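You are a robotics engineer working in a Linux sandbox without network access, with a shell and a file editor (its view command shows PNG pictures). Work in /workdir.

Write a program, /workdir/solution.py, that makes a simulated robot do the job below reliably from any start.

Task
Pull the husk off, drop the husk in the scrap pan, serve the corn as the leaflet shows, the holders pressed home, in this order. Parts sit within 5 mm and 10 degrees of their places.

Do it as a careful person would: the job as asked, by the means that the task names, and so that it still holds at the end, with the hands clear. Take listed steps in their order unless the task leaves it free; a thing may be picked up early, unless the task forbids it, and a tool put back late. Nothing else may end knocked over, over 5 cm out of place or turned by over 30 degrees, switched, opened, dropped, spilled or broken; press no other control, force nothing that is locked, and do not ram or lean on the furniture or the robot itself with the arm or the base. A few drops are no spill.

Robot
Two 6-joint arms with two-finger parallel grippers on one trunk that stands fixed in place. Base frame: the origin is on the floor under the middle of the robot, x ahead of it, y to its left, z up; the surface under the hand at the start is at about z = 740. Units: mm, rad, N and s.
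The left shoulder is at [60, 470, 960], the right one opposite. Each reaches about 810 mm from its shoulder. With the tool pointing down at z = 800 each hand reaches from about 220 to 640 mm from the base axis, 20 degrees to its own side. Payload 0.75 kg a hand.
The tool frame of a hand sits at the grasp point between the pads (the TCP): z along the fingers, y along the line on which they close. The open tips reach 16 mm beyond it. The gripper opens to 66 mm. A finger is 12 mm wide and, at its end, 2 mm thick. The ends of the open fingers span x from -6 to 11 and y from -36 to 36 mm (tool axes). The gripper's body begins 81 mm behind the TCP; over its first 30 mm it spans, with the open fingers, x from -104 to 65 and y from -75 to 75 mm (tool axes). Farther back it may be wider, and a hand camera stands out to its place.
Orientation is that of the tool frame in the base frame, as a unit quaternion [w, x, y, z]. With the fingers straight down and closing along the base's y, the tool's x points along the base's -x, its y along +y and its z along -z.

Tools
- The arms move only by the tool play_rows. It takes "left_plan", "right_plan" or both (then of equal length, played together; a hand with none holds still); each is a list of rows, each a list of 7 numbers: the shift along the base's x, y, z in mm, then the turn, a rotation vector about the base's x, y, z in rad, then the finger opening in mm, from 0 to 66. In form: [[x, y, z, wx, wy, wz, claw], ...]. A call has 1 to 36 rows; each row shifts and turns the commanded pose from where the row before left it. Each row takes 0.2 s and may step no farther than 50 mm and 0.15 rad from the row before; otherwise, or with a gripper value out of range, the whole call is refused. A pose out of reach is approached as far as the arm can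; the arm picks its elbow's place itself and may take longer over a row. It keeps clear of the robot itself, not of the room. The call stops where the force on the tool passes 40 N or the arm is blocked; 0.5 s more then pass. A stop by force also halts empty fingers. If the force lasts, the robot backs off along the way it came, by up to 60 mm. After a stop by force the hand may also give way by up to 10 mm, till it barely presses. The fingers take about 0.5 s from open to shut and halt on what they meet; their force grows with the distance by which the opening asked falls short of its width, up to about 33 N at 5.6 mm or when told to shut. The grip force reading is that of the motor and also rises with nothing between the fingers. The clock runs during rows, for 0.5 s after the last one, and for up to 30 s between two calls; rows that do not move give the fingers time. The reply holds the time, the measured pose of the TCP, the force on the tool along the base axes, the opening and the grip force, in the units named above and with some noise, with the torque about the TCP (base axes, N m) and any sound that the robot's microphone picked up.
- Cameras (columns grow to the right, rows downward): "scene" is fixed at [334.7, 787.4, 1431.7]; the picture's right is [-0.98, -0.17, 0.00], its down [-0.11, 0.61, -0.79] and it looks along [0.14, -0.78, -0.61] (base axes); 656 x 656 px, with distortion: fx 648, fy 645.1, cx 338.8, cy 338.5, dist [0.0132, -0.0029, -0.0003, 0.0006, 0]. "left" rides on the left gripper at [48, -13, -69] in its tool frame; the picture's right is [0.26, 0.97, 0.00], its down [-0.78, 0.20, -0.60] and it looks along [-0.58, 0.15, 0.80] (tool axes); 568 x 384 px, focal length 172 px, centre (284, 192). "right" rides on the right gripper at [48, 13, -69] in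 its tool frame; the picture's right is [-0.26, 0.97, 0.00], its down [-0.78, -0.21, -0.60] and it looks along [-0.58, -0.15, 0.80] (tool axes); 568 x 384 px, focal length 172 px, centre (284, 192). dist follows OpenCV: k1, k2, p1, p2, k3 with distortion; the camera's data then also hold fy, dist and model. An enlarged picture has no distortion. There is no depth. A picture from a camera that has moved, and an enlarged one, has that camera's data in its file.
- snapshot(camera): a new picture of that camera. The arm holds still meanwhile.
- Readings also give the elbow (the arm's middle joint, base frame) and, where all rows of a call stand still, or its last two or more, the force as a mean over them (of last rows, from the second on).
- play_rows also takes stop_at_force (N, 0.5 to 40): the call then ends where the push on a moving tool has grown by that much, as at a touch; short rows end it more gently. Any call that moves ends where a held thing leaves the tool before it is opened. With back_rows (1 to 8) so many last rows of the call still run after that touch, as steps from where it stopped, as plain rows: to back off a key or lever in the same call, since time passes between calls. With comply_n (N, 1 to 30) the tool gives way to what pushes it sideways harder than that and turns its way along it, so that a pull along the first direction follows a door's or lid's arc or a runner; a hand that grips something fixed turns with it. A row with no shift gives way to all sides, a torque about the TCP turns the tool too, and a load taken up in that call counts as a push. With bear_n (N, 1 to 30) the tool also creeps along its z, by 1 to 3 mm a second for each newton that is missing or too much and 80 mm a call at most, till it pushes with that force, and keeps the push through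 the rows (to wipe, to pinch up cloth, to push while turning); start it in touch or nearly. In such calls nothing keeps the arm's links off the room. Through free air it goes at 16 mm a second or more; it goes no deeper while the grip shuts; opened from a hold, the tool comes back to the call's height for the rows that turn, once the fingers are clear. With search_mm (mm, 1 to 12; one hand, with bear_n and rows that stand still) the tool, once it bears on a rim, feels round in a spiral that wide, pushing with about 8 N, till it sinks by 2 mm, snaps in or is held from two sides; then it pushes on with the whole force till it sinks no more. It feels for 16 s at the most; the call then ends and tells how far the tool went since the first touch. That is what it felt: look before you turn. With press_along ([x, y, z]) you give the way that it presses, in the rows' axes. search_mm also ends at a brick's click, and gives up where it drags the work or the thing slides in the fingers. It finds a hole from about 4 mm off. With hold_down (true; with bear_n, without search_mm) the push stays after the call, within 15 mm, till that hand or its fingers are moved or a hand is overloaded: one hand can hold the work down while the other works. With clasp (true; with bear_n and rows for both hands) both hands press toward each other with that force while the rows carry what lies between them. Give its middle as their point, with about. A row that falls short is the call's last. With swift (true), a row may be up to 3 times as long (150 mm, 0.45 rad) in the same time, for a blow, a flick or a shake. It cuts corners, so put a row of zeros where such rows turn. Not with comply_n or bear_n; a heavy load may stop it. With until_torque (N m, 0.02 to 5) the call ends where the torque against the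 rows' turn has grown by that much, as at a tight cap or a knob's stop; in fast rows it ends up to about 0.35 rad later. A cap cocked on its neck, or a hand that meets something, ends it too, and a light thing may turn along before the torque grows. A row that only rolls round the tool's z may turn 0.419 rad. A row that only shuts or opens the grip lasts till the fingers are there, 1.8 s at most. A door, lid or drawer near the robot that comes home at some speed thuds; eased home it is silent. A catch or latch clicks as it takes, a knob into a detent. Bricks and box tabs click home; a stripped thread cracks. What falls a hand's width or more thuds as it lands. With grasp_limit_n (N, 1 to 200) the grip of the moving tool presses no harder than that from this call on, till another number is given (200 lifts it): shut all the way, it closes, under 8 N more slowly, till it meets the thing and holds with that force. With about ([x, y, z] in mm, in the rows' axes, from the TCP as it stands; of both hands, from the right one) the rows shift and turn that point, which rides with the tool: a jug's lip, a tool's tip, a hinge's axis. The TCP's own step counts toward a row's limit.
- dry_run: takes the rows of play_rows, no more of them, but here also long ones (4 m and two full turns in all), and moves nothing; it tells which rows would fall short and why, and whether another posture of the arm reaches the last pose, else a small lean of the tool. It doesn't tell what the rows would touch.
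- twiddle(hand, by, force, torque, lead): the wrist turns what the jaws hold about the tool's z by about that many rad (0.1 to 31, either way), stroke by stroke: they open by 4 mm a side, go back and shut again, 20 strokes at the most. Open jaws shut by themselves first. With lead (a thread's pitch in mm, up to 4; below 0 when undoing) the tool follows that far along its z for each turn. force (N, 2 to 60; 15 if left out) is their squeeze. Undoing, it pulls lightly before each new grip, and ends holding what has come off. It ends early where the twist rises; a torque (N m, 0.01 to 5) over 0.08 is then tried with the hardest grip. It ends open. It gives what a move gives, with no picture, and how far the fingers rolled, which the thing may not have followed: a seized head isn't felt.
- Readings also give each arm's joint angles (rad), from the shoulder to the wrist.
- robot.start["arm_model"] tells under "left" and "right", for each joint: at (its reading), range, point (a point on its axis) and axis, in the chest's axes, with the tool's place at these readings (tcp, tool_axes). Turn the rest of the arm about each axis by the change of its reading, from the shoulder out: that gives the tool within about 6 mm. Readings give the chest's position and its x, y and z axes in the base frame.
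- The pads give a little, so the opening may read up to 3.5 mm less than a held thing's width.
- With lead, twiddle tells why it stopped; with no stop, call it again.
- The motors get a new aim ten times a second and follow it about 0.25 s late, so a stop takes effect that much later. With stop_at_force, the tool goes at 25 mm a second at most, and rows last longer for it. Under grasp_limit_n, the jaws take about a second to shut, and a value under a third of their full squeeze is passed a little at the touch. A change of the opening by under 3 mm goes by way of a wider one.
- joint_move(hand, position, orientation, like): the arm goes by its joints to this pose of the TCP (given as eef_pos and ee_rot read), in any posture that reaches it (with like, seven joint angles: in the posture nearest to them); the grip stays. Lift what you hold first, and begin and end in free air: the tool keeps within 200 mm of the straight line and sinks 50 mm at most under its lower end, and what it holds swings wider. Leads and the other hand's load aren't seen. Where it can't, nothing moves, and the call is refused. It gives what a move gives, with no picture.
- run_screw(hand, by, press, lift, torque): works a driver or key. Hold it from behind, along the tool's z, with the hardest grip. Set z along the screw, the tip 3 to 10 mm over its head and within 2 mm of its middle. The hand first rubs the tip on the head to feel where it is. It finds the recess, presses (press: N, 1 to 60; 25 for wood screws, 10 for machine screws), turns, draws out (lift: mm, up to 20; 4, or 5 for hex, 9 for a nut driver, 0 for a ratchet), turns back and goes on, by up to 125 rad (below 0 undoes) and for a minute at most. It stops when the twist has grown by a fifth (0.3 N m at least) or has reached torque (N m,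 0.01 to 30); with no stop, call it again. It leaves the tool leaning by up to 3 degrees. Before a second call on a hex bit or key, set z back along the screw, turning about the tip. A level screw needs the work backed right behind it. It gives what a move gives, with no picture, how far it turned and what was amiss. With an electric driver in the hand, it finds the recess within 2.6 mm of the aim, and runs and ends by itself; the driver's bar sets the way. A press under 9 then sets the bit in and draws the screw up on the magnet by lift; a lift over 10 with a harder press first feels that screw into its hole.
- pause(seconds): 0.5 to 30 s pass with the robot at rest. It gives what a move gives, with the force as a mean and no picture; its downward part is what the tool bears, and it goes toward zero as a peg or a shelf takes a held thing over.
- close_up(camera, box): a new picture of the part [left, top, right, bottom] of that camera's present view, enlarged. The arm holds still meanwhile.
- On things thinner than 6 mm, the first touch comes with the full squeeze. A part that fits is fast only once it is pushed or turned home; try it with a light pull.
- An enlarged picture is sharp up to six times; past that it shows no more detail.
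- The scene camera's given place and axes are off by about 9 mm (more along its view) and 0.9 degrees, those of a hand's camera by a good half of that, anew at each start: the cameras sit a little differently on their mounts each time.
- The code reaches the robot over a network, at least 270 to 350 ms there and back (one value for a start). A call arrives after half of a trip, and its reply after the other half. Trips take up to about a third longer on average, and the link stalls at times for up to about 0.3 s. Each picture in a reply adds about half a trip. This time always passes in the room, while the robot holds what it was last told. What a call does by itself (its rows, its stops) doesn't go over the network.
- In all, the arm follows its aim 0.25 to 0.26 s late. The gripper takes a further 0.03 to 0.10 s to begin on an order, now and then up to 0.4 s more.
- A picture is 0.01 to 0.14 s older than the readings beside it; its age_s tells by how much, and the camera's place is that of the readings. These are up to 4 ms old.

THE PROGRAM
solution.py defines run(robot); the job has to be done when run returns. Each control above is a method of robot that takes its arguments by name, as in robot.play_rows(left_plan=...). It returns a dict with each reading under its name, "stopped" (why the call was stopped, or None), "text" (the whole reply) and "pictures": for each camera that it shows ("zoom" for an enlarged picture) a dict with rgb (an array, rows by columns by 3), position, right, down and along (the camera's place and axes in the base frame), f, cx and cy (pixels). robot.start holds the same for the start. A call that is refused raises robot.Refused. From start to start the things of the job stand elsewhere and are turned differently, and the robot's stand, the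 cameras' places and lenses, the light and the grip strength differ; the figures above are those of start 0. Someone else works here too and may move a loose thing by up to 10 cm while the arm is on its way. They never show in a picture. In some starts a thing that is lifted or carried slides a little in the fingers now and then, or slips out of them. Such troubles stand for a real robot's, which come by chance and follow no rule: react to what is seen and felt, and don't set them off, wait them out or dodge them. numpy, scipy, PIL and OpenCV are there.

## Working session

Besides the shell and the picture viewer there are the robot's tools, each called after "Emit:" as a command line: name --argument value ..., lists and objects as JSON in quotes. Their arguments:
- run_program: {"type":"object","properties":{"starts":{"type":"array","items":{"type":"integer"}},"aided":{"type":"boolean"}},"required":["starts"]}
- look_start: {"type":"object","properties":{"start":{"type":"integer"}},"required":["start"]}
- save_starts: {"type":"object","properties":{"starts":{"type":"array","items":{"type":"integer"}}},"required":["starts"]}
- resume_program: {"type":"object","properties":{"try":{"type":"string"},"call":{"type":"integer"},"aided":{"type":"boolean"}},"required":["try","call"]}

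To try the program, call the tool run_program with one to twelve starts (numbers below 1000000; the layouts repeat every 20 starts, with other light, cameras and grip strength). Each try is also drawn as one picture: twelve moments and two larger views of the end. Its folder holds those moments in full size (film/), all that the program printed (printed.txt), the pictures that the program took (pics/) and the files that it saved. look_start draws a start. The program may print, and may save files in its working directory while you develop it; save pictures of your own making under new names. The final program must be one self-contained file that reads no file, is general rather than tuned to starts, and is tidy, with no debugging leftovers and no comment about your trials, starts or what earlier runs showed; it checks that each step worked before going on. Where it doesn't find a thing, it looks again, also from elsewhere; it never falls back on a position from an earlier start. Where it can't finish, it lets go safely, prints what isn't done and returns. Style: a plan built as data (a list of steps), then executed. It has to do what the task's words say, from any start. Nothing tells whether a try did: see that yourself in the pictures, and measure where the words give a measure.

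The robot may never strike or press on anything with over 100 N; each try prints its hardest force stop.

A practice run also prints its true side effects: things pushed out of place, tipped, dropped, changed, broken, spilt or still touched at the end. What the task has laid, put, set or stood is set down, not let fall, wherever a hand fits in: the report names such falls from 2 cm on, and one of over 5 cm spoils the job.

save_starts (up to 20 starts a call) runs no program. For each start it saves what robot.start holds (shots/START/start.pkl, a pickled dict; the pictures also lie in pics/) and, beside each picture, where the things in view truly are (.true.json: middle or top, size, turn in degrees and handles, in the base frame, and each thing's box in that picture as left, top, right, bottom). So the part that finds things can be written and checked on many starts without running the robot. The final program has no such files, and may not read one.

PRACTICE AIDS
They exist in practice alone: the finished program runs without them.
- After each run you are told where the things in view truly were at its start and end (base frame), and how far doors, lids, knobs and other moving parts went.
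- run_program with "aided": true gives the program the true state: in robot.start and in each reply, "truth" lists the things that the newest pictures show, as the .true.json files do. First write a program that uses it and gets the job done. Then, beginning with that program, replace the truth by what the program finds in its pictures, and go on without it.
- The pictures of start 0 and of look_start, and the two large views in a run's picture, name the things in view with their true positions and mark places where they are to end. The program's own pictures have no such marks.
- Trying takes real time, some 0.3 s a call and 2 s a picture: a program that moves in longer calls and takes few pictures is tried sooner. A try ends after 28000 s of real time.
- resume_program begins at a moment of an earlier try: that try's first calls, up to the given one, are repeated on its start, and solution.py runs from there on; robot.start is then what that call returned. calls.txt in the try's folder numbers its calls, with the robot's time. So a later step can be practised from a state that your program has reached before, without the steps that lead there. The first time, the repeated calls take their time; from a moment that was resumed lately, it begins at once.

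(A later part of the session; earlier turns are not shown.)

```bash
cd /workdir && cat src/n_handle.py
```

```text
# ---------------------------------------------------------------- looking things up

LOOKOUTS = [("right", 450, -290), ("left", 440, 255), ("right", 430, -70), ("left", 430, 70),
            ("right", 380, -380), ("left", 380, 390), ("right", 540, -200), ("left", 540, 200),
            ("right", 330, -170), ("left", 330, 170), ("left", 520, 400)]
FOOT = {HOLDER: BLOCK_TOP, CROCK: BOARD_TOP + CROCK_HALF}      # the height of the frames of things that stand


def lookouts(rig, near):
    """Yields pictures of the table from one place after another, those near a point first, and their middles."""
    for side, x, y in sorted(LOOKOUTS, key=lambda spot: np.hypot(spot[1] - near[0], spot[2] - near[1])):
        arm = getattr(rig, side)
        rig.go(arm, viewpoint(arm, vec(x, y, TABLE + 35), 90, 12, 0, 370))
        yield rig.look(arm), vec(x, y, 0)


def new_things(known, kind, fits, least):
    """Things for the good fits that do not belong to any known one, best first."""
    found = []
    for fit in sorted(fits, key=lambda fit: -fit.quality):
        core = fit.pose.outer(np.outer(kind.ends.mean() + np.ptp(kind.ends) * vec(-0.3, 0, 0.3), UP))
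        if fit.quality > least and all(other.distance(core).min() > 0 for other in known + found):
            found.append(Thing(kind, fit.pose))
    return found


def row_frame(things, heading):
    """The frame on the table under the middle of things in rows; its x lies along them, near this heading."""
    points = np.array([thing.pose.p for thing in things]) * [1, 1, 0]
    middle = points.mean(0)
    lengthwise = heading_of(np.linalg.svd(points - middle)[2][0])
    return planar(*middle[:2], heading + wrap(2 * (lengthwise - heading)) / 2)


def survey_right(rig, scene):
    """Finds the pan, and the holders in their block. The crock is left to be looked for, beside the block first."""
    for view, spot in lookouts(rig, vec(450, -400)):
        scene.pan = scene.pan or find_pan(view, spot + [50, 0, 0])
        fits = find_standing(view, HOLDER, spot + BLOCK_TOP * UP, 220, 8)
        holders = new_things([], HOLDER, fits, 0.25)
        log("holders", [round(f.quality, 2) for f in fits], scene.pan and scene.pan.p)
        if scene.pan and len(holders) == 8:
            block = row_frame(holders, 90 * DEG) * Pose(np.zeros(3), rot_z(-90 * DEG))
            if all(np.all(np.abs(block.inner(h.pose.p)[:2]) < BLOCK_HALF[:2] - 10) for h in holders):
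                scene.block, scene.tray = block, block.shifted(-36 * block.R[:, 1])
                scene.things += holders
                scene.lost.append(Thing(CROCK, block.shifted(-136 * block.R[:, 1])))
                return
    raise Trouble("the pan and the eight holders were not found")


def survey_left(rig, scene):
    """Finds the ear, the bare cobs and their board."""
    for view, spot in lookouts(rig, vec(440, 280)):
        found = []
        for kind, count in ((EAR, 1), (COB, 3)):
            fits = find_lying(view, kind, spot + (BOARD_TOP + kind.rest) * UP, 220, 6)
            log(kind.name, [round(f.quality, 2) for f in fits])
            found += new_things(found, kind, fits, 0.3)[:count]
        if len(found) == 4:
            row = row_frame(found[1:], 0)
            scene.board = row.shifted(row.R @ vec(-39, 38, 0))
            scene.things += found
            return
    raise Trouble("the ear and the three bare cobs were not found")


def candidates(rig, kind, near):
    """Yields pictures, with the fits of this kind in them. Each lookout first enlarges the place round a point."""
    def fits(view, spot, reach):
        standing = find_standing(view, kind, spot + FOOT[kind] * UP, reach, 14) if kind in FOOT else []
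        if kind is CROCK:
            yield view, standing
        lying = find_lying(view, kind, spot + (TABLE + 8 + kind.rest) * UP, reach, 12)
        yield view, lying if kind is CROCK else standing + lying

    near = near * [1, 1, 0]
    for view, spot in lookouts(rig, near):
        if view.shows(view.project(near + BOARD_TOP * UP), 20):
            enlarged = rig.look_closely(view.arm, near + turned_part((BOARD_TOP, 120 + np.ptp(kind.ends) / 2)))
            yield from fits(enlarged, near, 120)
        yield from fits(view, spot, 220)


def search(rig, scene, kind, near):
    """Looks from one place after another until no thing of this kind is lost, or all places are tried."""
    for view, fits in candidates(rig, kind, near):
        log("search", kind.name, view.name[:4], [round(f.quality, 2) for f in fits])
        for thing in new_things(scene.things, kind, fits, 0.22):
            lost = [other for other in scene.lost if other.kind is kind]
            if lost and confirm(rig, scene, view, thing):
                scene.things.append(thing)
                scene.lost.remove(lost[0])
        if not any(other.kind is kind for other in scene.lost):
            return


def in_line(others, view, kind, pose):
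    """Whether one of the others is seen in the same direction as the middle of a thing in this pose."""
    middle = pose.outer(kind.ends.mean() * UP)
    sight = middle + np.outer(np.arange(-70, 70, 4), unit(view.pose.p - middle))
    return any(other.distance(sight).min() < 0 for other in others)


def confirm(rig, scene, view, thing):
    """Tells by an enlarged picture whether a thing is there, and is not just a known one seen against the table."""
    if not thing.upright or thing.kind is CROCK:
        middle = thing.kind.ends.mean() * UP
        pixel, rest = view.project(thing.pose.outer(middle)), scene.at_rest(thing.kind, thing.pose)
        thing.pose = rest.shifted(view.on_plane(pixel, rest.outer(middle)[2]) - rest.outer(middle))
    if in_line([other for other in scene.things if other.kind is thing.kind], view, thing.kind, thing.pose):
        return False
    # The husk in the pan and the pale block can look like a cob.
    ground = scene.support(thing.pose.outer([thing.kind.ends.mean() * UP]))[0]
    if ground == PAN_FLOOR and thing.kind is not HUSK or ground == BLOCK_TOP and thing.kind is COB:
        return False
    fit = fit_round(rig.look_closely(view.arm, thing.surroundings()), thing.kind, thing.pose,
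                    STANDING if thing.upright else LYING)
    log("confirm", thing.kind.name, round(fit.quality, 2), fit.pose.p, fit.pose.R[:, 2])
    thing.pose = fit.pose
    least = 0.54 if thing.kind is CROCK and not thing.upright else 0.4
    return bool(new_things(scene.things, thing.kind, [fit], least))


def find(rig, scene, kind):
    """The loose things of a kind; lost ones are looked for first."""
    for thing in scene.lost:
        if thing.kind is kind:
            search(rig, scene, kind, thing.pose.p)
            break
    if not scene.loose(kind):
        raise Trouble(f"no {kind.name} was found")
    return scene.loose(kind)


def mislay(scene, *things):
    for thing in things:
        if thing in scene.things:
            scene.things.remove(thing)
            scene.lost.append(thing)


def slid_poses(arm, far=True):
    """Poses to which what a hand holds may have come by turning between the pads; if far, by sliding as well."""
    pads = Pose(vec(PAD_X, 0, 7), np.eye(3))
    slides = itertools.product((0, -7, 7), (0, 5)) if far else [(0, 0)]
    turns = [0] if arm.thing.kind is CROCK else [0, -10, 10, -20, 20]
    return [arm.pose * pads * Pose(vec(x, 0, z), rot_y(a * DEG)) * pads.inverse() * arm.held
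            for x, z in slides for a in turns]


def see(rig, scene, arm, thing):
    """Looks at a thing from close by and puts its pose right. Returns whether it was seen."""
    kind, resting = thing.kind, thing in scene.things
    doubt = IN_THE_AIR if not resting else STANDING if thing.upright else LYING
    if (doubt is LYING or kind is CROCK) and not thing.placed:
        thing.pose = scene.at_rest(kind, thing.pose)
    view, stuck = rig.look(arm), kind is HOLDER and thing.placed
    fits = [fit_stuck(view, thing.pose) if stuck else fit_round(view, kind, thing.pose, doubt)]
    others = [other for other in scene.things if other is not thing and other.kind is kind]
    # Glare takes up to half the outline of a holder that is seen from its end.
    least, sure = (0.42, 0.6) if kind is not HOLDER else (0.27, 0.33) if doubt is STANDING else (0.35, 0.6)
    if resting and not thing.placed and fits[0].quality < sure:
        nearby = (find_standing if thing.upright else find_lying)(view, kind, thing.pose.p, 120, 4)
        fits += [fit for fit in nearby if not in_line(others, view, kind, fit.pose)]
    elif kind is EAR:
        least = 0.3     # the other hand holds it down where it was seen
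    elif not resting and fits[0].quality < least + 0.1:
        fits += [fit_round(view, kind, pose, doubt) for pose in slid_poses(rig.other(arm))]
    found = new_things(others, kind, fits, least)
    log("see", kind.name, view.name[:4], [round(f.quality, 2) for f in fits[:3]], found and (found[0].pose.p - thing.pose.p).round(1))
    if found:
        axis = found[0].axis * (np.sign(found[0].axis @ thing.axis) if kind in (COB, CROCK) else 1)
        thing.pose = along(found[0].pose.p, axis)
    return bool(found)


def see_again(rig, scene, arm, thing):
    """Looks once more at a thing that was not made out: from a little higher, and with the hand wide open."""
    claw, arm.claw = arm.claw, 66
    rig.move(arm, arm.raised(arm.pose, arm.lowest(arm.pose) + 25), speed=60)
    arm.claw = claw
    return see(rig, scene, arm, thing)


def see_held(rig, arm, view=None):
    """Looks how a thing sits in the fingers, in which it may have turned or slid."""
    thing = arm.thing
    thing.pose = arm.pose * arm.held
    view = view or rig.look_closely(arm, thing.surroundings())
    for far in (False, True):
        fit = best(fit_held(view, thing.kind, pose) for pose in slid_poses(arm, far))
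        if fit.quality > 0.62:
            break
    log("held", thing.kind.name, view.name[:4], round(fit.quality, 2), (arm.pose.inverse() * fit.pose).p - arm.held.p, np.round(np.arccos(-(arm.pose.inverse() * fit.pose).R[2, 2]) / DEG))
    if fit.quality > 0.35:
        thing.pose, arm.held = fit.pose, arm.pose.inverse() * fit.pose


def see_server(rig, scene, view):
    """Puts the server's pose right as this picture shows it. Returns whether it was seen about where it stood."""
    known, spread = scene.server, vec(5, 5, 1.5, 0.004, 0.004, 0.02)
    held = [Thing(arm.thing.kind, arm.pose * arm.held) for arm in rig.arms if arm.thing]
    feature = server_feature(view, [thing.seen_from(known) for thing in scene.things + held])

    def fitted(x, shift, reaches):
        return EdgeFit(view, lambda x: known.nudged(x * spread).inverse() * view.pose,
                       x + np.r_[shift, 0, 0, 0] / spread, [feature], reaches)

    # Its edges lie so close together that a fit can settle on the next one.
    rough = best(fitted(0, mm * known.R[:, 0], (7, 4, 2)) for mm in (0, -7, 7))
    fits = {mm: fitted(rough.x, mm * known.R[:, 1], (2.5, 1.6, 1.2)) for mm in (0, -5.5, 5.5)}
    fit = fits[max(fits, key=lambda mm: fits[mm].score - abs(mm))]
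    log("server", view.name[:4], round(fit.share, 2), round(fit.score), fit.x * spread * [1, 1, 1, 57, 57, 57])
    if fit.share < 0.3 or fit.score < 15:
        return False
    across = np.abs(fit.points[:, 1]) > GROOVE_END - 1
    if fit.good[across].sum() < 0.35 * across.sum() - 1:
        return False
    seen, middle = known.nudged(fit.x * spread), fit.points[fit.good].mean(0)
    under, yaw = view.on_plane(view.project(seen.outer(middle)), TABLE + middle[2]), heading_of(seen.R[:, 0])
    scene.move_server(planar(*(under - rot_z(yaw) @ middle)[:2], yaw))
    return True


def find_server(rig, scene):
    """Looks for the server from other places: where it stood, or else anywhere."""
    for view, _ in lookouts(rig, scene.server.p):
        if see_server(rig, scene, view):
            return
        served = [thing.seen_from(scene.server) for thing in scene.things if thing.placed]
        fit = seek_server(view, doubt=0.3, served=served)
        if fit:
            home = scene.server.inverse() * scene.server_found
            scene.move_server(fit.server)
            see_server(rig, scene, view)
            scene.server_found = scene.server * home
            return
    raise Trouble("the server was not found")


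def check_server(rig, scene, arm):
    """Looks how the server stands from where a hand is, and returns the picture.

    If the server isn't made out, it is looked for from elsewhere, and the hand comes back to it."""
    view, beside = rig.look(arm), scene.server.inverse() * arm.pose
    if not see_server(rig, scene, view):
        find_server(rig, scene)
        rig.go(arm, scene.server * beside)
        view = rig.look(arm)
        see_server(rig, scene, view)
    return view


# ---------------------------------------------------------------- taking and leaving

def choose_grip(scene, arm, thing, grips, place=None):
    """The roomiest of the ways that grips(place) lists to take a thing, with its opening; or None."""
    place = place or thing.pose
    for width in (OPENING[thing.kind], LET_GO[thing.kind]):
        grip = roomiest(grips(place), lambda grip: scene.squeeze(
            arm, [grip.pose(place, away) for away in (0, 0.5, 1)], width, [thing]))
        if grip:
            grip.width = width
            return grip
    return None


def first_in_reach(scene, arms, things, grips):
    """The first of these things that one of these hands can take, with that hand."""
    for thing, arm in itertools.product(things, arms):
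        if choose_grip(scene, arm, thing, grips):
            return arm, thing
    raise Trouble("what is needed next is out of reach")


def approach(rig, scene, arm, thing, grips, spying):
    """Brings the open hand close to a thing, by sight, and returns the grip to take it with."""
    def come(options):
        grip = choose_grip(scene, arm, thing, options)
        if grip is None:
            raise Trouble(f"the {arm.side} hand cannot get at the {thing.kind.name}")
        arm.claw = grip.width
        rig.go(arm, grip.pose(thing.pose, 1), alone=thing in scene.loose(thing.kind))
        return grip

    for _ in range(4):
        grip, expected = come(spying or grips), thing.pose
        if not (see(rig, scene, arm, thing) or thing in scene.things and see_again(rig, scene, arm, thing)):
            mislay(scene, *[thing] * (not thing.placed))
            raise Trouble(f"the {thing.kind.name} is not where it was")
        if np.linalg.norm(thing.pose.p - expected.p) < 14 and thing.axis @ expected.R[:, 2] > 0.98:
            return come(grips) if spying else grip
        if thing in scene.loose(HOLDER) and thing.upright:
            mislay(scene, *[holder for holder in scene.loose(HOLDER) if holder.upright])
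            raise Trouble("the holders do not stand as they did")
    raise Trouble(f"the {thing.kind.name} does not keep still")


def take(rig, scene, arm, thing, grips, spying=None):
    """Takes hold of a thing.

    grips(pose) lists the ways to do so, the best first. The hand looks from where it starts, or else from where
    one of the spying grips would start."""
    grip = approach(rig, scene, arm, thing, grips, spying)
    narrow, wide = GRIPPED[thing.kind]
    try:
        rig.move(arm, grip.pose(thing.pose, 0.7), grip.pose(thing.pose), speed=55)
        rig.settle(arm, grip.pose(thing.pose))
        if not narrow < rig.grip(arm, 0) < wide:
            raise Trouble(f"the {arm.side} hand missed the {thing.kind.name}")
    except Trouble:
        log("missed", arm.width)
        mislay(scene, *[thing] * (thing.kind is HOLDER and not thing.placed))
        rig.grip(arm, grip.width)
        rig.move(arm, grip.pose(thing.pose, 1), speed=55, free=False)
        raise
    log("shut", arm.side, thing.kind.name, arm.width, arm.error)
    seen = arm.pose.inverse() * thing.pose
    arm.thing, arm.held = thing, along(seen.p * [1, 0, 1], seen.R[:, 2] * [1, 0, 1])
    if thing in scene.things:
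        scene.things.remove(thing)


def let_go(rig, scene, arm, back=0, up=0):
    """Opens the hand and draws it away, back along its fingers and up."""
    thing, arm.thing, arm.bound = arm.thing, None, False
    if thing is not rig.other(arm).thing:
        thing.pose = along((arm.pose * arm.held).p, (arm.pose * arm.held).R[:, 2])
        scene.things.append(thing)
    rig.grip(arm, LET_GO[thing.kind])
    rig.move(arm, arm.pose.shifted(up * UP - back * arm.pose.R[:, 2]), speed=90, free=False)
    return thing


def slipped(arm):
    return arm.thing and arm.width < GRIPPED[arm.thing.kind][0]


def check_hold(*arms):
    for arm in arms:
        if slipped(arm):
            raise Trouble(f"the {arm.thing.kind.name} slipped out of the {arm.side} hand")


def hand_over(rig, scene, giver, place, wrist, grips):
    """One hand holds its thing out in a place, and the other takes it. If that fails twice, it is laid down."""
    taker, thing = rig.other(giver), giver.thing
    thing.offers += 1
    if thing.offers % 3 == 0:
        empty_hand(rig, scene, giver)
        raise Trouble(f"the {thing.kind.name} cannot be passed on as it is held")
    rig.go(giver, aim(giver.held, place, wrist))
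    check_hold(giver)
    thing.pose = giver.pose * giver.held
    take(rig, scene, taker, thing, grips)
    let_go(rig, scene, giver, back=50)
    check_hold(taker)


def choose_setting(scene, arm, kind, grips, place):
    """The grip with which a hand can best set a thing down in a place, and how tight that is."""
    def squeeze(grip):
        return scene.squeeze(arm, [grip.pose(place).shifted(up * UP) for up in (1.5, 20, 45)], LET_GO[kind])

    grip = roomiest(grips, squeeze)
    return grip, squeeze(grip) if grip else np.inf


def carry(rig, scene, arm, pose):
    """Lifts what the hand holds and takes it to a pose, as low over the table as it can go."""
    start, cargo = arm.pose, arm.held.outer(arm.thing.kind.points)
    for rise in range(24, 80, 12):
        first = start.shifted(rise * UP)
        last = pose.shifted(max(first.p[2] - pose.p[2], 0) * UP)
        way = [first.towards(last, t) for t in np.linspace(0, 1, 30)]
        smooth = np.linalg.norm(rotvec(pose.R @ start.R.T)) < 100 * DEG and not arm.astray
        if smooth and scene.squeeze(arm, way, arm.width, cargo=cargo) < 10:
            rig.give_way(arm, pose)
            rig.move(arm, first, last, pose, speed=130)
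            break
    else:
        rig.go(arm, pose)
    check_hold(arm)


def set_down(rig, arm, wrist, place):
    """Lowers what the hand holds until it is in a place, or meets something."""
    pose = aim(arm.held, place, wrist)
    rig.move(arm, pose.shifted(np.clip(arm.pose.p[2] - pose.p[2], 22, 45) * UP), pose.shifted(21 * UP), speed=45)
    if arm.error[2] > 8:
        raise Trouble(f"something is in the way of the {arm.thing.kind.name}")
    least_lag = arm.error[2]
    for height in (18.5, 16, *range(14, -9, -2)):
        rig.ease({arm: arm.steer(pose.shifted(height * UP), UP)})
        lag = arm.error[2]
        least_lag = min(least_lag, lag)
        log("down", height, arm.error, arm.force)
        if height + lag < 1.5 or lag > max(least_lag + 4, 2.5):
            break
    check_hold(arm)
    log("set down", height, (arm.pose * arm.held).p - place.p, arm.force)


def stands_in_hand(arm):
    """Whether what a hand holds is gripped from its top."""
    return arm.thing.kind in FOOT and abs(arm.held.R[2, 2]) > 0.62


def free_places(scene, kind, axes, near):
    """Yields poses with one of these axes in which a thing rests flat and clear of all else, near a point first."""
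    spots = [vec(x, y, 0) for x in range(290, 560, 12) for y in range(-380, 381, 6 if len(axes) == 1 else 12)]
    for spot, axis in itertools.product(sorted(spots, key=lambda spot: np.linalg.norm((spot - near)[:2])), axes):
        body = along(spot, axis).outer(kind.points[::4])
        margin = -5 if kind is CROCK and axis[2] else 8
        heights = scene.support(body + margin * unit((body - body.mean(0)) * [1, 1, 0]))
        lift = heights[0] - (body[:, 2].min() if axis[2] else -kind.rest)
        on_pegs = heights[0] == BOARD_TOP and np.abs(scene.board.inner(body)[:, 1:2] - PEG_ROWS).min() < 11
        flat = np.all(heights == heights[0]) and heights[0] in (TABLE, BLOCK_TOP, BOARD_TOP)
        if flat and not (kind in FOOT and on_pegs) and body[:, 0].min() > 270:
            if scene.distances(body + (lift + 12) * UP).min() > 7:
                yield along(spot + lift * UP, axis)


def put_aside(rig, scene, arm, near, hardship=lambda place: 0):
    """Sets what a hand holds down in a free place near a point; hardship(place) tells how unfit one is."""
    kind, standing = arm.thing.kind, stands_in_hand(arm)

    def setting(place):
        if standing:
            grips = standing_grips(arm.held, heading_of(place.p - SHOULDER[arm.side]), 30, 0, 0, 15)
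            place = place.shifted((SPIKE if kind is HOLDER else 0) * UP)
        else:
            grips = [Grip(arm.held, UP)]
            tips = grips[0].pose(place).outer(hand_points(arm.width))[:, 2].min()
            place = place.shifted(np.clip(place.p[2] - kind.rest + 1 - tips, 0, 15) * UP)
        return place, *choose_setting(scene, arm, kind, grips, place)

    axes = [UP] if standing else [level(a * DEG) for a in (90, -90, 180)]
    settings = (setting(place) for place in free_places(scene, kind, axes, near))
    chosen = roomiest(list(itertools.islice((s for s in settings if s[1]), 25)), lambda s: s[2] + hardship(s[0]))
    if chosen is None:
        raise Trouble(f"there is no place to set the {kind.name} down")
    place, grip, _ = chosen
    log("aside", place.p, place.R[:, 2])
    carry(rig, scene, arm, grip.pose(place).shifted(22 * UP))
    set_down(rig, arm, grip.wrist, place)
    thing = let_go(rig, scene, arm, up=50)
    if kind is CROCK:
        thing.pose = scene.at_rest(kind, thing.pose)
    elif standing:
        mislay(scene, thing)


def empty_hand(rig, scene, arm):
    if arm.thing:
        put_aside(rig, scene, arm, vec(380, -200 * INWARD[arm.side], 0))
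```

```bash
cd /workdir && cat src/q_serve.py src/g_grips.py
```

```text
# ---------------------------------------------------------------- the server and the cobs

MOST_SHIFT = 40.5       # the server is not slid farther than this from where it was found
LINE_UP = SPIKE + 5     # the gap between collar and cob at which a holder is lined up
COB_DEPTH = 8.5         # how far beyond the TCP a cob is gripped


def crock_grips(arm, point, spread=40):
    heading = heading_of(point - SHOULDER[arm.side])
    return [grip for angle in (-35, -29, -41)
            for grip in standing_grips(in_hand(angle, 12, 8), heading, spread, 0, 45)]


def laid_by(arm, held, groove):
    """The pose of a cob in a groove for which a hand that holds it so leans toward its own side."""
    return along(groove.p, np.sign(held.R[0, 2]) * INWARD[arm.side] * groove.R[:, 2])


def reach_for(arm, groove, angle, at):
    """The reach that a hand has to spare when it lays a cob in a groove, with this grip on it."""
    held = in_hand(angle, at, COB_DEPTH)
    return arm.spare(aim(held, laid_by(arm, held, groove), UP))


def tightness(rig, scene, server):
    """How tight the rest of the job would be with the server in this pose."""
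    trial = copy.copy(scene)
    trial.server, trial.things = server, []
    grooves = [trial.groove(number) for number in range(4)]
    cost = min(0.7 * max(18 - reach_for(rig.left, grooves[-1], 55, 0), 0) ** 2, 400)
    held = in_hand(67, 21, 7)       # a holder as the right hand draws it from the block
    hand = np.vstack([hand_points(LET_GO[HOLDER]), held.outer(HOLDER.points)])
    for groove in grooves:
        out = -groove.R[:, 2]
        pose = aim(held, along(groove.p + (COB_END + LINE_UP) * out, out), UP)
        cost += 3 * (np.maximum(ROOM - trial.distances(pose.outer(hand))[2:], 0) ** 2).sum()
    rim = server.outer([(x, y, 5) for x in np.linspace(-PLATE_X, PLATE_X - 15, 12) for y in (-PLATE_Y, PLATE_Y)])
    cost += 5 * (np.maximum(ROOM - trial.distances(rim)[2:], 0) ** 2).sum()
    trial.things, ring = [Thing(COB, groove) for groove in grooves[2:]], trial.ring()
    return cost + min(150, *(choose_setting(trial, arm, CROCK, crock_grips(arm, ring.p), ring)[1] for arm in rig.arms))


def roomier_place(rig, scene):
    """Where to slide the empty server so that the hands have room beside it; None if it may stay."""
    home = scene.server_found
    shifts = sorted((vec(x, y, 0) for x in (0, -12, -24) for y in range(0, 44, 4)), key=np.linalg.norm)
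    goal = min((home.shifted(home.R @ shift) for shift in shifts if np.linalg.norm(shift) < MOST_SHIFT),
               key=lambda pose: tightness(rig, scene, pose) + 0.5 * np.linalg.norm(pose.p - home.p))
    gain = tightness(rig, scene, scene.server) - tightness(rig, scene, goal)
    log("slide", home.inner(scene.server.p), home.inner(goal.p), round(gain), round(tightness(rig, scene, goal)))
    too_far = np.linalg.norm(scene.server.p - home.p) > MOST_SHIFT + 4
    return goal if too_far or gain > 40 and np.linalg.norm(goal.p - scene.server.p) > 7 else None


def make_room(rig, scene):
    """Slides the empty server a little, by its lip, if the hands would lack room beside it."""
    arm = rig.left
    for _ in range(4):
        goal = roomier_place(rig, scene)
        if goal is None:
            return
        empty_hand(rig, scene, arm)
        lips = np.array([(x, 88.4, 0) for x in GROOVES])
        lip = lips[np.abs(unit(lips) @ scene.server.inner(goal.p)).argmax()] + (PLATE_Z + 0.5) * UP
        shift = goal.p - scene.server.p

        def on_lip():
            R = tool_axes(heading_of(scene.server.R[:, 0]) + np.pi, 0)
            return Pose(scene.server.outer(lip) - R @ vec(PAD_X, 0, TIP_Z), R)

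        arm.claw = 26
        rig.go(arm, on_lip().shifted(60 * UP))
        check_server(rig, scene, arm)
        if np.linalg.norm(goal.p - scene.server.p - shift) > 12:
            continue
        rig.move(arm, on_lip().shifted(12 * UP), speed=60)
        rig.settle(arm, on_lip().shifted(12 * UP))
        rig.move(arm, on_lip().shifted(-2 * UP), speed=30, free=False)
        if 3 < rig.grip(arm, 0) < 11:
            drag(rig, scene, arm, goal.p - scene.server.p)
        rig.grip(arm, 26)
        rig.move(arm, arm.pose.shifted(70 * UP), speed=90, free=False)
        check_server(rig, scene, arm)


def drag(rig, scene, arm, shift):
    """Drags the server by a shift, and eases the pull off."""
    start = aimed = arm.pose
    step = 0.7 * shift
    for _ in range(8):
        before, aimed = aimed, aimed.shifted(step)
        rig.ease({arm: arm.step(inverse(arm.side, aimed) - inverse(arm.side, before))})
        rest = shift - (arm.pose.p - start.p) * [1, 1, 0]
        log("drag", rest, arm.force)
        if rest @ unit(shift) < min(3, 0.4 * np.linalg.norm(shift)):
            break
        step = rest * min(0.9, 12 / np.linalg.norm(rest))
    scene.move_server(scene.server.shifted(shift - rest))
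    rig.move(arm, arm.pose, free=False)


def cob_grips(arm, groove):
    """Grips on a cob for laying it in a groove: in its middle, unless the hand needs more reach.

    Close beside something else, the hand may come down a little to one side."""
    for angles, at in (((62, 55, 48), 0), ((55,), 0), ((55,), 14), ((55,), 28)):
        if reach_for(arm, groove, angles[0], at) > 9:
            break
    helds = [in_hand(angle + 180 * (way < 0), way * at, COB_DEPTH) for way in (1, -1) for angle in angles]
    aside = [Grip(held.shifted(vec(0, mm, 0)), UP, up=60) for mm in (2, -2, 4, -4) for held in helds]
    return lambda place: [Grip(held, wrist, up=60) for wrist in banked(place) for held in helds] + aside


def check_laid(rig, scene, arm, cob, number, leeway):
    """Looks whether a cob lies in its groove, no farther than the leeway from the middle."""
    check_server(rig, scene, arm)
    cob.placed = False
    if not see(rig, scene, arm, cob):
        mislay(scene, cob)
        return False
    ends = scene.groove(number).inner(cob.pose.outer([(0, 0, -COB_END), (0, 0, COB_END)]))
    log("cob off", ends[:, 0], ends[:, 2].mean())
    cob.placed = np.abs(ends[:, 0]).max() < 6 and abs(ends[:, 2].mean()) < leeway
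    return cob.placed


def next_cobs(rig, scene, number):
    """The cobs that may go into a groove, the handiest first. One that lies astray on the server must be next."""
    cobs, groove = find(rig, scene, COB), scene.groove(number).p
    if any(thing.kind is COB for thing in scene.lost):
        raise Trouble("a cob is missing")
    astray = [cob for cob in cobs if server_height(*scene.server.inner(cob.pose.p)[:2]) > 0]
    if astray:
        return [min(astray, key=lambda cob: np.linalg.norm(cob.pose.p - groove))]
    return sorted(cobs, key=lambda cob: np.linalg.norm(cob.pose.p - groove + 100 * scene.server.R[:, 0]))


def fetch_cob(rig, scene, number):
    """Takes the next cob, if possible with a hand that reaches the groove."""
    groove, cobs = scene.groove(number), next_cobs(rig, scene, number)
    for arm in sorted(rig.arms, key=lambda arm: reach_for(arm, groove, 55, 28) < 3):
        for cob in cobs:
            if choose_grip(scene, arm, cob, cob_grips(arm, groove)):
                return take(rig, scene, arm, cob, cob_grips(arm, groove))
    raise Trouble("no cob is within reach")


def lay_cob(rig, scene, number):
    for arm in rig.arms:
        if arm.thing and arm.thing.kind is not COB:
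            empty_hand(rig, scene, arm)
    if not rig.left.thing and not rig.right.thing:
        fetch_cob(rig, scene, number)
    arm, other = rig.arms if rig.left.thing else rig.arms[::-1]

    def place():
        groove = scene.groove(number)
        return laid_by(arm, arm.held, groove.shifted(-INWARD[arm.side] * arm.overshoot * groove.R[:, 2]))

    grips = [Grip(arm.held, wrist) for wrist in banked(place(), (0, 4, -4, 8, -8, 14, -14))]
    grip, _ = choose_setting(scene, arm, COB, grips, place())
    if grip is None:
        others = cob_grips(other, scene.groove(number))
        put_aside(rig, scene, arm, vec(320, -120 * INWARD[arm.side], 0),
                  lambda spot: 300 * (choose_grip(scene, other, arm.thing, others, spot) is None))
        raise Trouble(f"the {arm.side} hand cannot reach groove {number + 1}")
    carry(rig, scene, arm, grip.pose(place()).shifted(28 * UP))
    expected = scene.server
    see_held(rig, arm, check_server(rig, scene, arm))
    if not number and np.linalg.norm(scene.server.p - expected.p) > 15 and roomier_place(rig, scene):
        raise Setback("the server has been moved to where the hands lack room")
    set_down(rig, arm, grip.wrist, place())
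    cob = let_go(rig, scene, arm, up=65)
    cob.pose = laid_by(arm, arm.held, scene.groove(number))
    laid = check_laid(rig, scene, arm, cob, number, 4.2)
    off = INWARD[arm.side] * scene.server.inner(cob.pose.p)[1]
    arm.overshoot = np.clip(arm.overshoot + 0.4 * off * (abs(off) < 9), -4, 5)
    if not laid:
        raise Trouble("the cob does not lie in the middle of its groove")
    scene.served.append(cob)


# ---------------------------------------------------------------- the crock

CROCK_AIMS = [vec(-0.4, 0, 0) + mm * level(a * DEG)
              for mm, angles in ((0, [0]), (2.2, (240, 120, 0, 180, 300, 60)), (4.3, (210, 30, 150, 330, 270, 90)))
              for a in angles]


def tipping_grips(place):
    """Grips from the top of a lying crock, with which it can be stood up."""
    return lying_grips(place, (43, -43), 8, back=15, up=45)


def turning_grips(place):
    return lying_grips(place, (90, -90, 70, 110), 0, depth=9, up=50)


def see_top(rig, crock):
    """Looks at an end of a lying crock, and points its axis to the end with the butter."""
    arms = sorted(rig.arms, key=lambda arm: INWARD[arm.side] * crock.pose.p[1])
    for arm, aside, end in itertools.product(arms, (0, 30, -30), (crock.axis, -crock.axis)):
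        pose = facing(arm, crock.pose.p, tool_axes(heading_of(end) + aside * DEG, -25 * DEG), 250)
        if arm.solve(pose) is None:
            continue
        rig.go(arm, pose)
        view = rig.look_closely(arm, crock.surroundings())
        fit = fit_round(view, CROCK, along(crock.pose.p, end), LYING)
        face = view.sample(view.image, view.project(fit.pose.outer(turned_part((CROCK_HALF, 8)))))
        log("top", view.name[:4], round(fit.quality, 2), np.median(face, 0) * 100, round(float(np.median(corn_yellow(face))), 3))
        if fit.quality > 0.4 and np.median(face.min(1)) < 0.95:
            crock.pose = along(crock.pose.p, end if np.median(corn_yellow(face)) > 0.06 else -end)
            return
    raise Trouble("it is not seen which end of the crock is its top")


def ready_crock(rig, scene):
    """Finds the crock, and stands it up if it lies on its side. Where its top is out of reach, it is turned first."""
    def tippable(crock, place):
        return any(choose_grip(scene, arm, crock, tipping_grips, place) for arm in rig.arms)

    for _ in range(3):
        for arm in rig.arms:
            if arm.thing:
                put_aside(rig, scene, arm, vec(340, -220 * INWARD[arm.side], 0),
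                          lambda place: 0 if stands_in_hand(arm) or tippable(arm.thing, place) else np.inf)
        crock = find(rig, scene, CROCK)[0]
        if crock.upright:
            return
        see_top(rig, crock)
        grips = tipping_grips if tippable(crock, crock.pose) else turning_grips
        arms = sorted(rig.arms, key=lambda arm: INWARD[arm.side] * crock.pose.p[1])
        take(rig, scene, *first_in_reach(scene, arms, [crock], grips), grips)
    raise Trouble("the crock does not stand")


def fetch_crock(rig, scene, arm, held):
    """Gets the crock into this hand, to be held so. If it is out of its reach, the other hand brings it nearer."""
    other = rig.other(arm)

    def grips(place):
        return standing_grips(held, heading_of(place.p - SHOULDER[arm.side]), 40, 0, 45)

    if not other.thing:
        crock = find(rig, scene, CROCK)[0]
        if not crock.upright:
            raise Setback("the crock lies on its side")
        if not choose_grip(scene, arm, crock, grips):
            take(rig, scene, other, crock, lambda place: crock_grips(other, place.p, 30))
    if other.thing:
        put_aside(rig, scene, other, vec(300, -100 * INWARD[arm.side], 0),
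                  lambda place: choose_setting(scene, arm, CROCK, grips(place), place)[1])
    take(rig, scene, arm, find(rig, scene, CROCK)[0], grips)


def seat_crock(rig, scene, arm, wrist):
    """Lowers the crock into the ring; where it meets the rim, it tries a little aside. Returns whether it sank in."""
    carry(rig, scene, arm, aim(arm.held, scene.ring(), wrist).shifted(60 * UP + 82 * wrist))
    check_server(rig, scene, arm)
    see_held(rig, arm)
    rig.move(arm, aim(arm.held, scene.ring(), wrist).shifted(60 * UP), speed=80)
    for shift in CROCK_AIMS:
        set_down(rig, arm, wrist, scene.ring().shifted(shift))
        log("crock at", shift, (arm.pose * arm.held).p - scene.ring().p)
        if (arm.pose * arm.held).p[2] < scene.ring().p[2] + 4.5:
            return True
    return False


def crock_seated(rig, scene, arm, crock):
    """Looks from above whether the crock stands in the ring, and not on its rim."""
    check_server(rig, scene, arm)
    crock.pose = scene.ring()
    if not see(rig, scene, arm, crock):
        mislay(scene, crock)
        return False
    fit = fit_round(rig.look_closely(arm, crock.surroundings()), CROCK, crock.pose, PERCHED)
    off = fit.pose.p - scene.ring().p
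    log("crock off", round(fit.quality, 2), off)
    crock.placed = fit.quality > 0.4 and np.hypot(off[0], off[1]) < 4.5 and off[2] < 4.8
    return crock.placed


def set_crock(rig, scene):
    ring = scene.ring()
    settings = {arm: choose_setting(scene, arm, CROCK, crock_grips(arm, ring.p), ring) for arm in rig.arms}
    arm = min(rig.arms, key=lambda arm: settings[arm][1] + 25 * (arm is rig.left))
    grip = settings[arm][0]
    log("crock by", arm.side, [round(s[1]) if s[0] else None for s in settings.values()])
    if grip is None:
        raise Trouble("neither hand reaches the ring")
    if not arm.thing:
        fetch_crock(rig, scene, arm, grip.held)
    if not seat_crock(rig, scene, arm, grip.wrist):
        raise Trouble("the crock does not go into the ring")
    if not crock_seated(rig, scene, arm, let_go(rig, scene, arm, up=50)):
        raise Trouble("the crock is not seen to sit in the ring")


# ---------------------------------------------------------------- grips

PAD_X = 2.7       # the middle of the fingertips along the tool's x
OPENING = {HOLDER: 32, COB: 62, EAR: 66, HUSK: 66, CROCK: 62}
LET_GO = {HOLDER: 26, COB: 54, EAR: 62, HUSK: 62, CROCK: 56}
GRIPPED = {HOLDER: (9, 18), COB: (35, 48), EAR: (37, 57), HUSK: (40, 57), CROCK: (35, 47)}


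def in_hand(angle, at, depth):
    """The pose in the tool's frame of a round thing that is gripped at its own z = at, so deep beyond the TCP.

    Its -z makes this angle (degrees) with the fingers, toward the camera's side."""
    R = rot_y(angle * DEG + np.pi)
    return Pose(vec(PAD_X, 0, depth) - at * R[:, 2], R)


def aim(held, place, wrist):
    """The tool pose that has a held round thing in a place, with the wrist off to this side of its axis."""
    def frame(z, side):
        x = unit(side - (side @ z) * z)
        return np.stack([x, np.cross(z, x), z], 1)

    R = frame(place.R[:, 2], wrist) @ frame(held.R[:, 2], -UP).T
    return Pose(place.p - R @ held.p, R)


class Grip:
    """A way to take a thing: its pose in the hand, the wrist's side, and how far back and up the hand starts."""

    def __init__(self, held, wrist, back=0, up=0):
        self.held, self.wrist, self.back, self.up = held, wrist, back, up
        self.width = None      # the opening that is chosen for it

    def pose(self, place, away=0.0):
        """The tool's pose; away runs from 0 in the grip to 1 where the hand starts."""
        pose = aim(self.held, place, self.wrist)
        return pose.shifted(away * (self.up * UP - self.back * pose.R[:, 2]))


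def banked(place, angles=(0, 14, -14, 27, -27)):
    """Sides for the wrist above a lying thing."""
    return [np.cos(a * DEG) * UP + np.sin(a * DEG) * place.R[:, 0] for a in angles]


def lying_grips(place, angles, at, depth=7, back=0, up=60):
    return [Grip(in_hand(angle, at, depth), wrist, back, up) for wrist in banked(place) for angle in angles]


def standing_grips(held, heading, spread, back, up, step=10):
    """Grips with the fingers pointing about this heading, give or take the spread (degrees)."""
    turns = sorted(range(-spread, spread + 1, step), key=abs)
    return [Grip(held, -level(heading + a * DEG), back, up) for a in turns]
```

```bash
cd /workdir && ls runs/050_start172 | head -60 && sed -n 1,60p runs/050_start172/log.txt | cut -c1-220
```

```text
calls.txt
film
film.png
log.txt
moves.pkl
pics
printed.txt
solution.py
state0.pkl
state101.pkl
state124.pkl
state145.pkl
state164.pkl
state181.pkl
state209.pkl
state270.pkl
state294.pkl
state30.pkl
state34.pkl
state36.pkl
state385.pkl
state405.pkl
state466.pkl
state488.pkl
state509.pkl
state572.pkl
state576.pkl
state629.pkl
state63.pkl
state632.pkl
state634.pkl
state636.pkl
state638.pkl
state83.pkl
v001_left_first_sight.pkl
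v001_left_first_sight.png
v002_left_find_mount.pkl
v002_left_find_mount.png
v003_left_calibrate.pkl
v003_left_calibrate.png
v004_left_calibrate.pkl
v004_left_calibrate.png
v005_left_calibrate.pkl
v005_left_calibrate.png
v006_left_calibrate.pkl
v006_left_calibrate.png
v007_right_first_sight.pkl
v007_right_first_sight.png
v008_right_find_mount.pkl
v008_right_find_mount.png
v009_right_calibrate.pkl
v009_right_calibrate.png
v010_right_calibrate.pkl
v010_right_calibrate.png
v011_right_calibrate.pkl
v011_right_calibrate.png
v012_right_calibrate.pkl
v012_right_calibrate.png
v013_right_survey_right.pkl
v013_right_survey_right.png
[0s #0] ===== measure the arms against the server
[80s #30] calibration 0.72 0.62 8
[80s #30] ===== find the pan and the holders
[82s #32] holders [(0.59), (0.61), (0.61), (0.47), (0.51), (0.48), (0.2), (0.03)] [ 523.8 -268.4  740. ]
[85s #34] holders [(0.59), (0.59), (0.56), (0.58), (0.49), (0.44), (0.47), (0.39)] [ 523.8 -268.4  740. ]
[85s #34] ===== find the cobs
[88s #36] ear [(0.54)]
[88s #36] cob [(0.85), (0.83), (0.76), (0.4), (0.27), (0.2)]
[88s #36] ===== pull the husk off
[98s #38] see ear v016 [(0.65)] [ 2.5 -1.2  0. ]
[112s #46] shut left ear 51.5 [-1.5  3.2 -2.2]
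[112s #46] aside [338. 280. 778.] [0. 1. 0.]
[124s #49] down 18.5 [-1.2 -1.1 -0.7] [ 1.1 -0.8  0.3]
[126s #50] down 16 [-1.8 -0.4 -0.7] [-0.2 -1.  -0.5]
[127s #51] down 14 [-2.1 -0.5 -1.1] [-0.2 -1.4 -0.4]
[129s #52] down 12 [-0.2  0.3 -1.8] [-0.3  0.5 -0.7]
[130s #53] down 10 [ 0.1 -0.  -1. ] [ 0.5 -0.2  0.1]
[132s #54] down 8 [-0.6  0.1 -1.1] [-0.4 -1.8 -0.2]
[133s #55] down 6 [ 0.3  0.9 -1.9] [-0.3 -0.5 -0.9]
[135s #56] down 4 [ 0.3  0.5 -0.9] [-3.3  2.6  5.9]
[136s #57] down 2 [ 0.6 -0.1  1.2] [-4.9  3.   8.1]
[138s #58] down 0 [ 0.3 -0.4  2.2] [-4.   3.2 10.2]
[139s #59] down -2 [ 0.1 -1.   3.9] [-5.2  3.2 14.1]
[139s #59] set down -2 [ 0.1 -1.   1.9] [-5.2  3.2 14.1]
[143s #61] Traceback (most recent call last):
  File "solution.py", line 2695, in attempt
    action(*arguments)
    ~~~~~~^^^^^^^^^^^^
  File "solution.py", line 1945, in pull_husk
    bring_within_reach(rig, scene, ear)
    ~~~~~~~~~~~~~~~~~~^^^^^^^^^^^^^^^^^
  File "solution.py", line 1936, in bring_within_reach
    raise Trouble("the right hand could not reach the bare end of the cob")
<run_path>.Trouble: the right hand could not reach the bare end of the cob

[143s #61] TROUBLE pull the husk off the right hand could not reach the bare end of the cob
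[146s #63] ===== pull the husk off
[148s #65] see ear v017 [(0.62)] [-4.6 -1.1  0.1]
[157s #70] shut left ear 51.8 [-0.2 -0.9 -0.7]
[164s #73] see ear v018 [(0.71)] [-1.6  2.5  2.2]
[170s #76] shut right ear 51.5 [ 0.2  0.9 -0.5]
[170s #76] Traceback (most recent call last):
  File "solution.py", line 2695, in attempt
    action(*arguments)
    ~~~~~~^^^^^^^^^^^^
  File "solution.py", line 1949, in pull_husk
    raise Trouble("the right hand has caught the husk")
<run_path>.Trouble: the right hand has caught the husk

[170s #76] TROUBLE pull the husk off the right hand has caught the husk
[181s #83] ===== pull the husk off
[188s #86] see ear v019 [(0.7)] [-1.7 -2.4  0.1]
[194s #89] shut left ear 52.6 [ 0.8 -0.5  0.6]
[198s #91] see ear v020 [(0.67)] [-2.1  0.4  1.6]
[204s #94] shut right ear 49.7 [-0.2  0.6  0.2]
[204s #94] Traceback (most recent call last):
  File "solution.py", line 2695, in attempt
    action(*arguments)
    ~~~~~~^^^^^^^^^^^^
  File "solution.py", line 1949, in pull_husk
```

```bash
cd /workdir && cat src/c_view.py
```

```text
# ---------------------------------------------------------------- pictures

class View:
    """A picture with its camera. The camera's frame has x to the right, y down and z along the view."""

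    def __init__(self, picture):
        self.rgb = np.ascontiguousarray(picture["rgb"])
        self.f, self.centre = picture["f"], vec(picture["cx"], picture["cy"])
        self.height, self.breadth = self.rgb.shape[:2]
        if "dist" in picture:
            lens = np.array([[self.f, 0, self.centre[0] - 0.5], [0, picture["fy"], self.centre[1] - 0.5], [0, 0, 1]])
            ideal = lens.copy()
            ideal[1, 1] = self.f
            self.rgb = cv2.undistort(self.rgb, lens, np.array(picture["dist"], float), None, ideal)
        u, _, v = np.linalg.svd(np.stack([picture["right"], picture["down"], picture["along"]], 1))
        self.pose = Pose(picture["position"], u @ v)
        self.image = cv2.GaussianBlur(np.sqrt(self.rgb.astype(np.float32) / 255), (0, 0), 0.7)
        self.arm = self.cargo = None

    def balance(self, gains):
        """Takes out the colour cast; glare stays white."""
        glare = np.clip((self.image.min(-1, keepdims=True) - 0.85) / 0.12, 0, 1)
        self.image = (self.image * (gains + glare * (1 - gains))).astype(np.float32)

    def coarser(self, times):
        """The same view with pixels so many times as wide."""
        view = copy.copy(self)
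        view.image = cv2.resize(self.image, None, fx=1 / times, fy=1 / times, interpolation=cv2.INTER_AREA)
        view.f, view.centre, (view.height, view.breadth) = self.f / times, self.centre / times, view.image.shape[:2]
        return view

    def pixel(self, points):
        """Where points given in the camera's frame are seen."""
        return self.centre + self.f * points[..., :2] / np.maximum(points[..., 2:], 1e-3)

    def project(self, points):
        return self.pixel(self.pose.inner(points))

    def ray(self, pixels):
        flat = (np.asarray(pixels, float) - self.centre) / self.f
        return np.concatenate([flat, np.ones(flat.shape[:-1] + (1,))], -1)

    def on_plane(self, pixels, z):
        """The points at height z that are seen in these pixels."""
        d = self.ray(pixels) @ self.pose.R.T
        return self.pose.p + d * (z - self.pose.p[2]) / np.minimum(d[..., 2:], -1e-3)

    def shows(self, pixels, margin=2):
        return np.all((pixels > margin) & (pixels < vec(self.breadth, self.height) - margin), -1)

    def sample(self, image, pixels):
        at = (np.clip(pixels, -1e4, 1e4) - 0.5).astype(np.float32).reshape(len(pixels), -1, 2)
        values = cv2.remap(image, at[..., 0], at[..., 1], cv2.INTER_LINEAR, borderMode=cv2.BORDER_REPLICATE)
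        return values.reshape(pixels.shape[:-1] + image.shape[2:])


def segment(a, b, count):
    """Edge samples (point, tangent) along a straight edge."""
    a, b = vec(*a), vec(*b)
    t = (np.arange(count)[:, None] + 0.5) / count
    return np.hstack([a + (b - a) * t, np.tile(unit(b - a), (count, 1))])


def circle(centre, radius, count):
    """Edge samples along a circle about the z axis."""
    a = np.arange(count) * 2 * np.pi / count
    return np.hstack([centre + radius * np.stack([np.cos(a), np.sin(a), 0 * a], 1),
                      np.stack([-np.sin(a), np.cos(a), 0 * a], 1)])


def turned_part(*profile):
    """Corner points of a convex round part, from (z, radius) pairs."""
    return np.vstack([circle(vec(0, 0, z), radius, 32)[:, :3] for z, radius in profile])


def filled_in(profile):
    """The profile with a (z, radius) pair at least every 10 mm."""
    z, radius = np.array(sorted(profile)).T
    return [(at, np.interp(at, z, radius)) for at in np.union1d(z, np.arange(z[0], z[-1], 10))]


def silhouette(parts, camera, spacing, wanted=None):
    """Edge samples round the outline of a solid of convex parts, with the inside against their normals."""
    def flat(points):
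        points = camera.inner(points)
        return points[:, :2] / np.maximum(points[:, 2:], 1.0)

    rings = [part[cv2.convexHull(flat(part).astype(np.float32), returnPoints=False)[::-1, 0]] for part in parts]
    edges = []
    for ring in rings[:wanted]:
        steps = np.roll(ring, -1, 0) - ring
        way = np.r_[0, np.cumsum(np.linalg.norm(steps, axis=1))]
        at = np.arange(spacing / 2, way[-1], spacing)
        k = np.searchsorted(way, at) - 1
        points = ring[k] + unit(steps[k]) * (at - way[k])[:, None]
        free = np.ones(len(points), bool)
        for other in (flat(r) for r in rings if r is not ring):
            normals = unit(np.roll(other, -1, 0) - other)[:, ::-1] * [-1, 1]
            free &= (flat(points) @ normals.T - (other * normals).sum(1)).max(1) > 0.002
        edges.append(np.hstack([points, unit(steps[k])])[free])
    return np.vstack(edges)


def find_edges(view, edges, reach, response):
    """Looks across each edge sample (camera's frame) for the best edge within reach (pixels).

    Returns its pixel, the normal and its strength."""
    at = view.pixel(edges[:, :3])
    along = unit(view.pixel(edges[:, :3] + 0.5 * edges[:, 3:]) - at)
    normal = along[:, ::-1] * [-1, 1]
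    span = int(np.ceil(np.max(reach))) + 2
    steps = np.arange(-span, span + 1)
    across = at[:, None] + normal[:, None] * steps[:, None]
    profile = sum(view.sample(view.image, across + along[:, None] * t) for t in (-1.5, 0, 1.5)) / 3
    strength = response(profile) * view.shows(across[:, 1:-1])
    steps, reach = steps[1:-1], reach[:, None]
    peak = np.zeros(strength.shape, bool)
    peak[:, 1:-1] = (strength[:, 1:-1] >= strength[:, :-2]) & (strength[:, 1:-1] > strength[:, 2:])
    score = np.sqrt(np.maximum(strength, 0)) * peak * np.exp(-1.4 * (steps / reach) ** 2) * (np.abs(steps) <= reach)
    row, top = np.arange(len(edges)), np.clip(score.argmax(1), 1, len(steps) - 2)
    a, b, c = (strength[row, top + k] for k in (-1, 0, 1))
    shift = steps[top] + np.clip(0.5 * (a - c) / np.minimum(a - 2 * b + c, -1e-9), -0.5, 0.5)
    return at + normal * shift[:, None], normal, b * (score[row, top] > 0)


def colour_step(colour):
    """A response to edges that have this colour on their inner side."""
    def response(profile):
        c = colour(profile)
        return c[:, :-2] - c[:, 2:]
    return response


def gauss_newton(residuals, x):
    r = residuals(x)
    J = np.stack([(residuals(x + 1e-4 * e) - r) / 1e-4 for e in np.eye(len(x))], 1)
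    return x - np.linalg.lstsq(J, r, rcond=None)[0]


class EdgeFit:
    """Fits a thing to the edges in a picture.

    camera(x) is the camera's pose in the thing's frame; each x is a priori 0 give or take 1. Each feature is a
    pair: edges(camera) gives the samples that can be seen, and response rates the edges found across them.
    reaches are the search widths in mm, round by round. score counts the samples found, share is their part."""

    def __init__(self, view, camera, x, features, reaches, faint=0.015, noise=1.0):
        self.x = np.array(x, float)
        for mm in reaches:
            eye, found = camera(self.x), []
            for edges, response in features:
                samples = edges(eye)
                seen = np.hstack([eye.inner(samples[:, :3]), samples[:, 3:] @ eye.R])
                use = (seen[:, 2] > 15) & view.shows(view.pixel(seen[:, :3]), 3)
                if use.any():
                    reach = np.clip(mm * view.f / seen[use, 2], 2, 60)
                    found.append((samples[use, :3], reach, *find_edges(view, seen[use], reach, response)))
            if sum(len(f[0]) for f in found) < 6:
                self.share = self.score = 0.0
                return
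            self.points, reach, self.at, self.normal, strength = map(np.concatenate, zip(*found))
            trust = np.clip((strength - faint) / (3.3 * faint), 0, 1)
            for _ in range(3):
                weight = np.sqrt(trust) / (1 + (self.misses(view, camera(self.x)) / (0.3 * reach)) ** 2) / noise
                self.x = gauss_newton(lambda x: np.r_[weight * self.misses(view, camera(x)), x], self.x)
            miss = np.abs(self.misses(view, camera(self.x))) / reach
            self.good = (trust > 0.3) & (miss < 0.5)
            self.score = (trust * np.exp(-4 * miss ** 2)).sum()
            self.share = self.score / len(miss)

    def misses(self, view, eye):
        return ((view.pixel(eye.inner(self.points)) - self.at) * self.normal).sum(1)


def best(fits):
    return max(fits, key=lambda fit: fit.score, default=None)


# ---------------------------------------------------------------- the fingers in their own camera

TIP_Z, TIP_X = 16.0, (-2.4, 7.9)
GAP_PER_WIDTH = 1.037
FINGER_SECTIONS = np.array([(-58, -24, 29, 30), (-40, -22, 29, 28), (-32, -19, 17.5, 24), (TIP_Z, *TIP_X, 1.8)])


def finger_edges(width):
    edges = []
    for s in (-1, 1):
        y = s * width / 2 * GAP_PER_WIDTH
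        back, front = vec(TIP_X[0], y, TIP_Z), vec(TIP_X[1], y + s * 1.74, TIP_Z)
        edges += [segment(back, (TIP_X[1], y, TIP_Z), 8),
                  segment(front, front + 22 * vec(0.199, s * 0.444, -1), 14),
                  segment(back, back + 22 * vec(-0.346, s * 0.094, -1), 14)]
    return np.vstack(edges)


def behind_fingers(view, points, grow=1.0):
    """Tells which points (camera's frame) the camera's own fingers hide."""
    eye, points = view.arm.mount.p, view.arm.mount.outer(points)
    z = np.r_[np.arange(-57, TIP_Z, 1.5), TIP_Z + grow]
    t = (z - eye[2]) / np.maximum(points[:, 2:] - eye[2], 1e-3)
    x, y = (eye[k] + t * (points[:, k, None] - eye[k]) for k in (0, 1))
    back, front, thick = (np.interp(z, FINGER_SECTIONS[:, 0], FINGER_SECTIONS[:, k]) for k in (1, 2, 3))
    y, inner = np.abs(y) - view.width / 2 * GAP_PER_WIDTH, 0.085 * (TIP_Z - z)
    inside = (x > back - grow) & (x < front + grow) & (y > inner - grow) & (y < thick + grow)
    return np.any(inside & (t > 0) & (t < 1.03), 1)


def unhidden(view, edges):
    """Wraps edges(camera) so that it leaves out what the fingers hide."""
    def visible(eye):
        samples = edges(eye)
        return samples[~behind_fingers(view, eye.inner(samples[:, :3]))]
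    return visible


def finger_mask(view):
    """Pixels in which the fingers, and what they hold, hide the table."""
    rows, columns = np.indices((view.height // 4, view.breadth // 4))
    rays = view.ray(4 * np.stack([columns, rows], -1).reshape(-1, 2) + 2)
    hidden = behind_fingers(view, 500 * rays).reshape(rows.shape).astype(np.uint8)
    hidden = cv2.resize(hidden, (view.breadth, view.height), interpolation=cv2.INTER_NEAREST)
    if view.cargo is not None:
        cv2.fillConvexPoly(hidden, cv2.convexHull(np.clip(view.project(view.cargo), -5000, 5000).astype(np.int32)), 1)
    return hidden > 0


def calibrate_mount(view):
    """Finds where the camera sits from its picture of the open fingers before the server."""
    given, edges = view.arm.mount, finger_edges(view.width)
    spread = vec(8, 8, 10, 0.004, 0.004, 0.008)
    blue = cv2.GaussianBlur(view.image[..., 2], (0, 0), 2.5)
    slope = np.hypot(cv2.Sobel(blue, -1, 1, 0), cv2.Sobel(blue, -1, 0, 1)) * (cv2.erode(blue, np.ones((11, 11))) < 0.6)
    grid = np.stack(np.meshgrid(*[np.arange(-n, n + 1, 1.5) for n in (18, 15, 27)]), -1).reshape(-1, 3)
    pixels = view.pixel(given.inner(edges[None, :, :3] - grid[:, None]))
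    scores = np.sqrt(view.sample(slope, pixels) * view.shows(pixels)).mean(1)

    def response(profile):
        b = profile[..., 2]
        return np.abs(b[:, 2:] - b[:, :-2]) * (np.minimum(b[:, 2:], b[:, :-2]) < 0.65)

    fit = best(EdgeFit(view, lambda x: given.nudged(x * spread), np.r_[grid[i], 0, 0, 0] / spread,
                       [(lambda eye: edges, response)], (3, 1.5, 0.7, 0.5), 0.03) for i in np.argsort(-scores)[:4])
    return given.nudged(fit.x * spread) if fit.score > 0.6 * len(edges) else None
```

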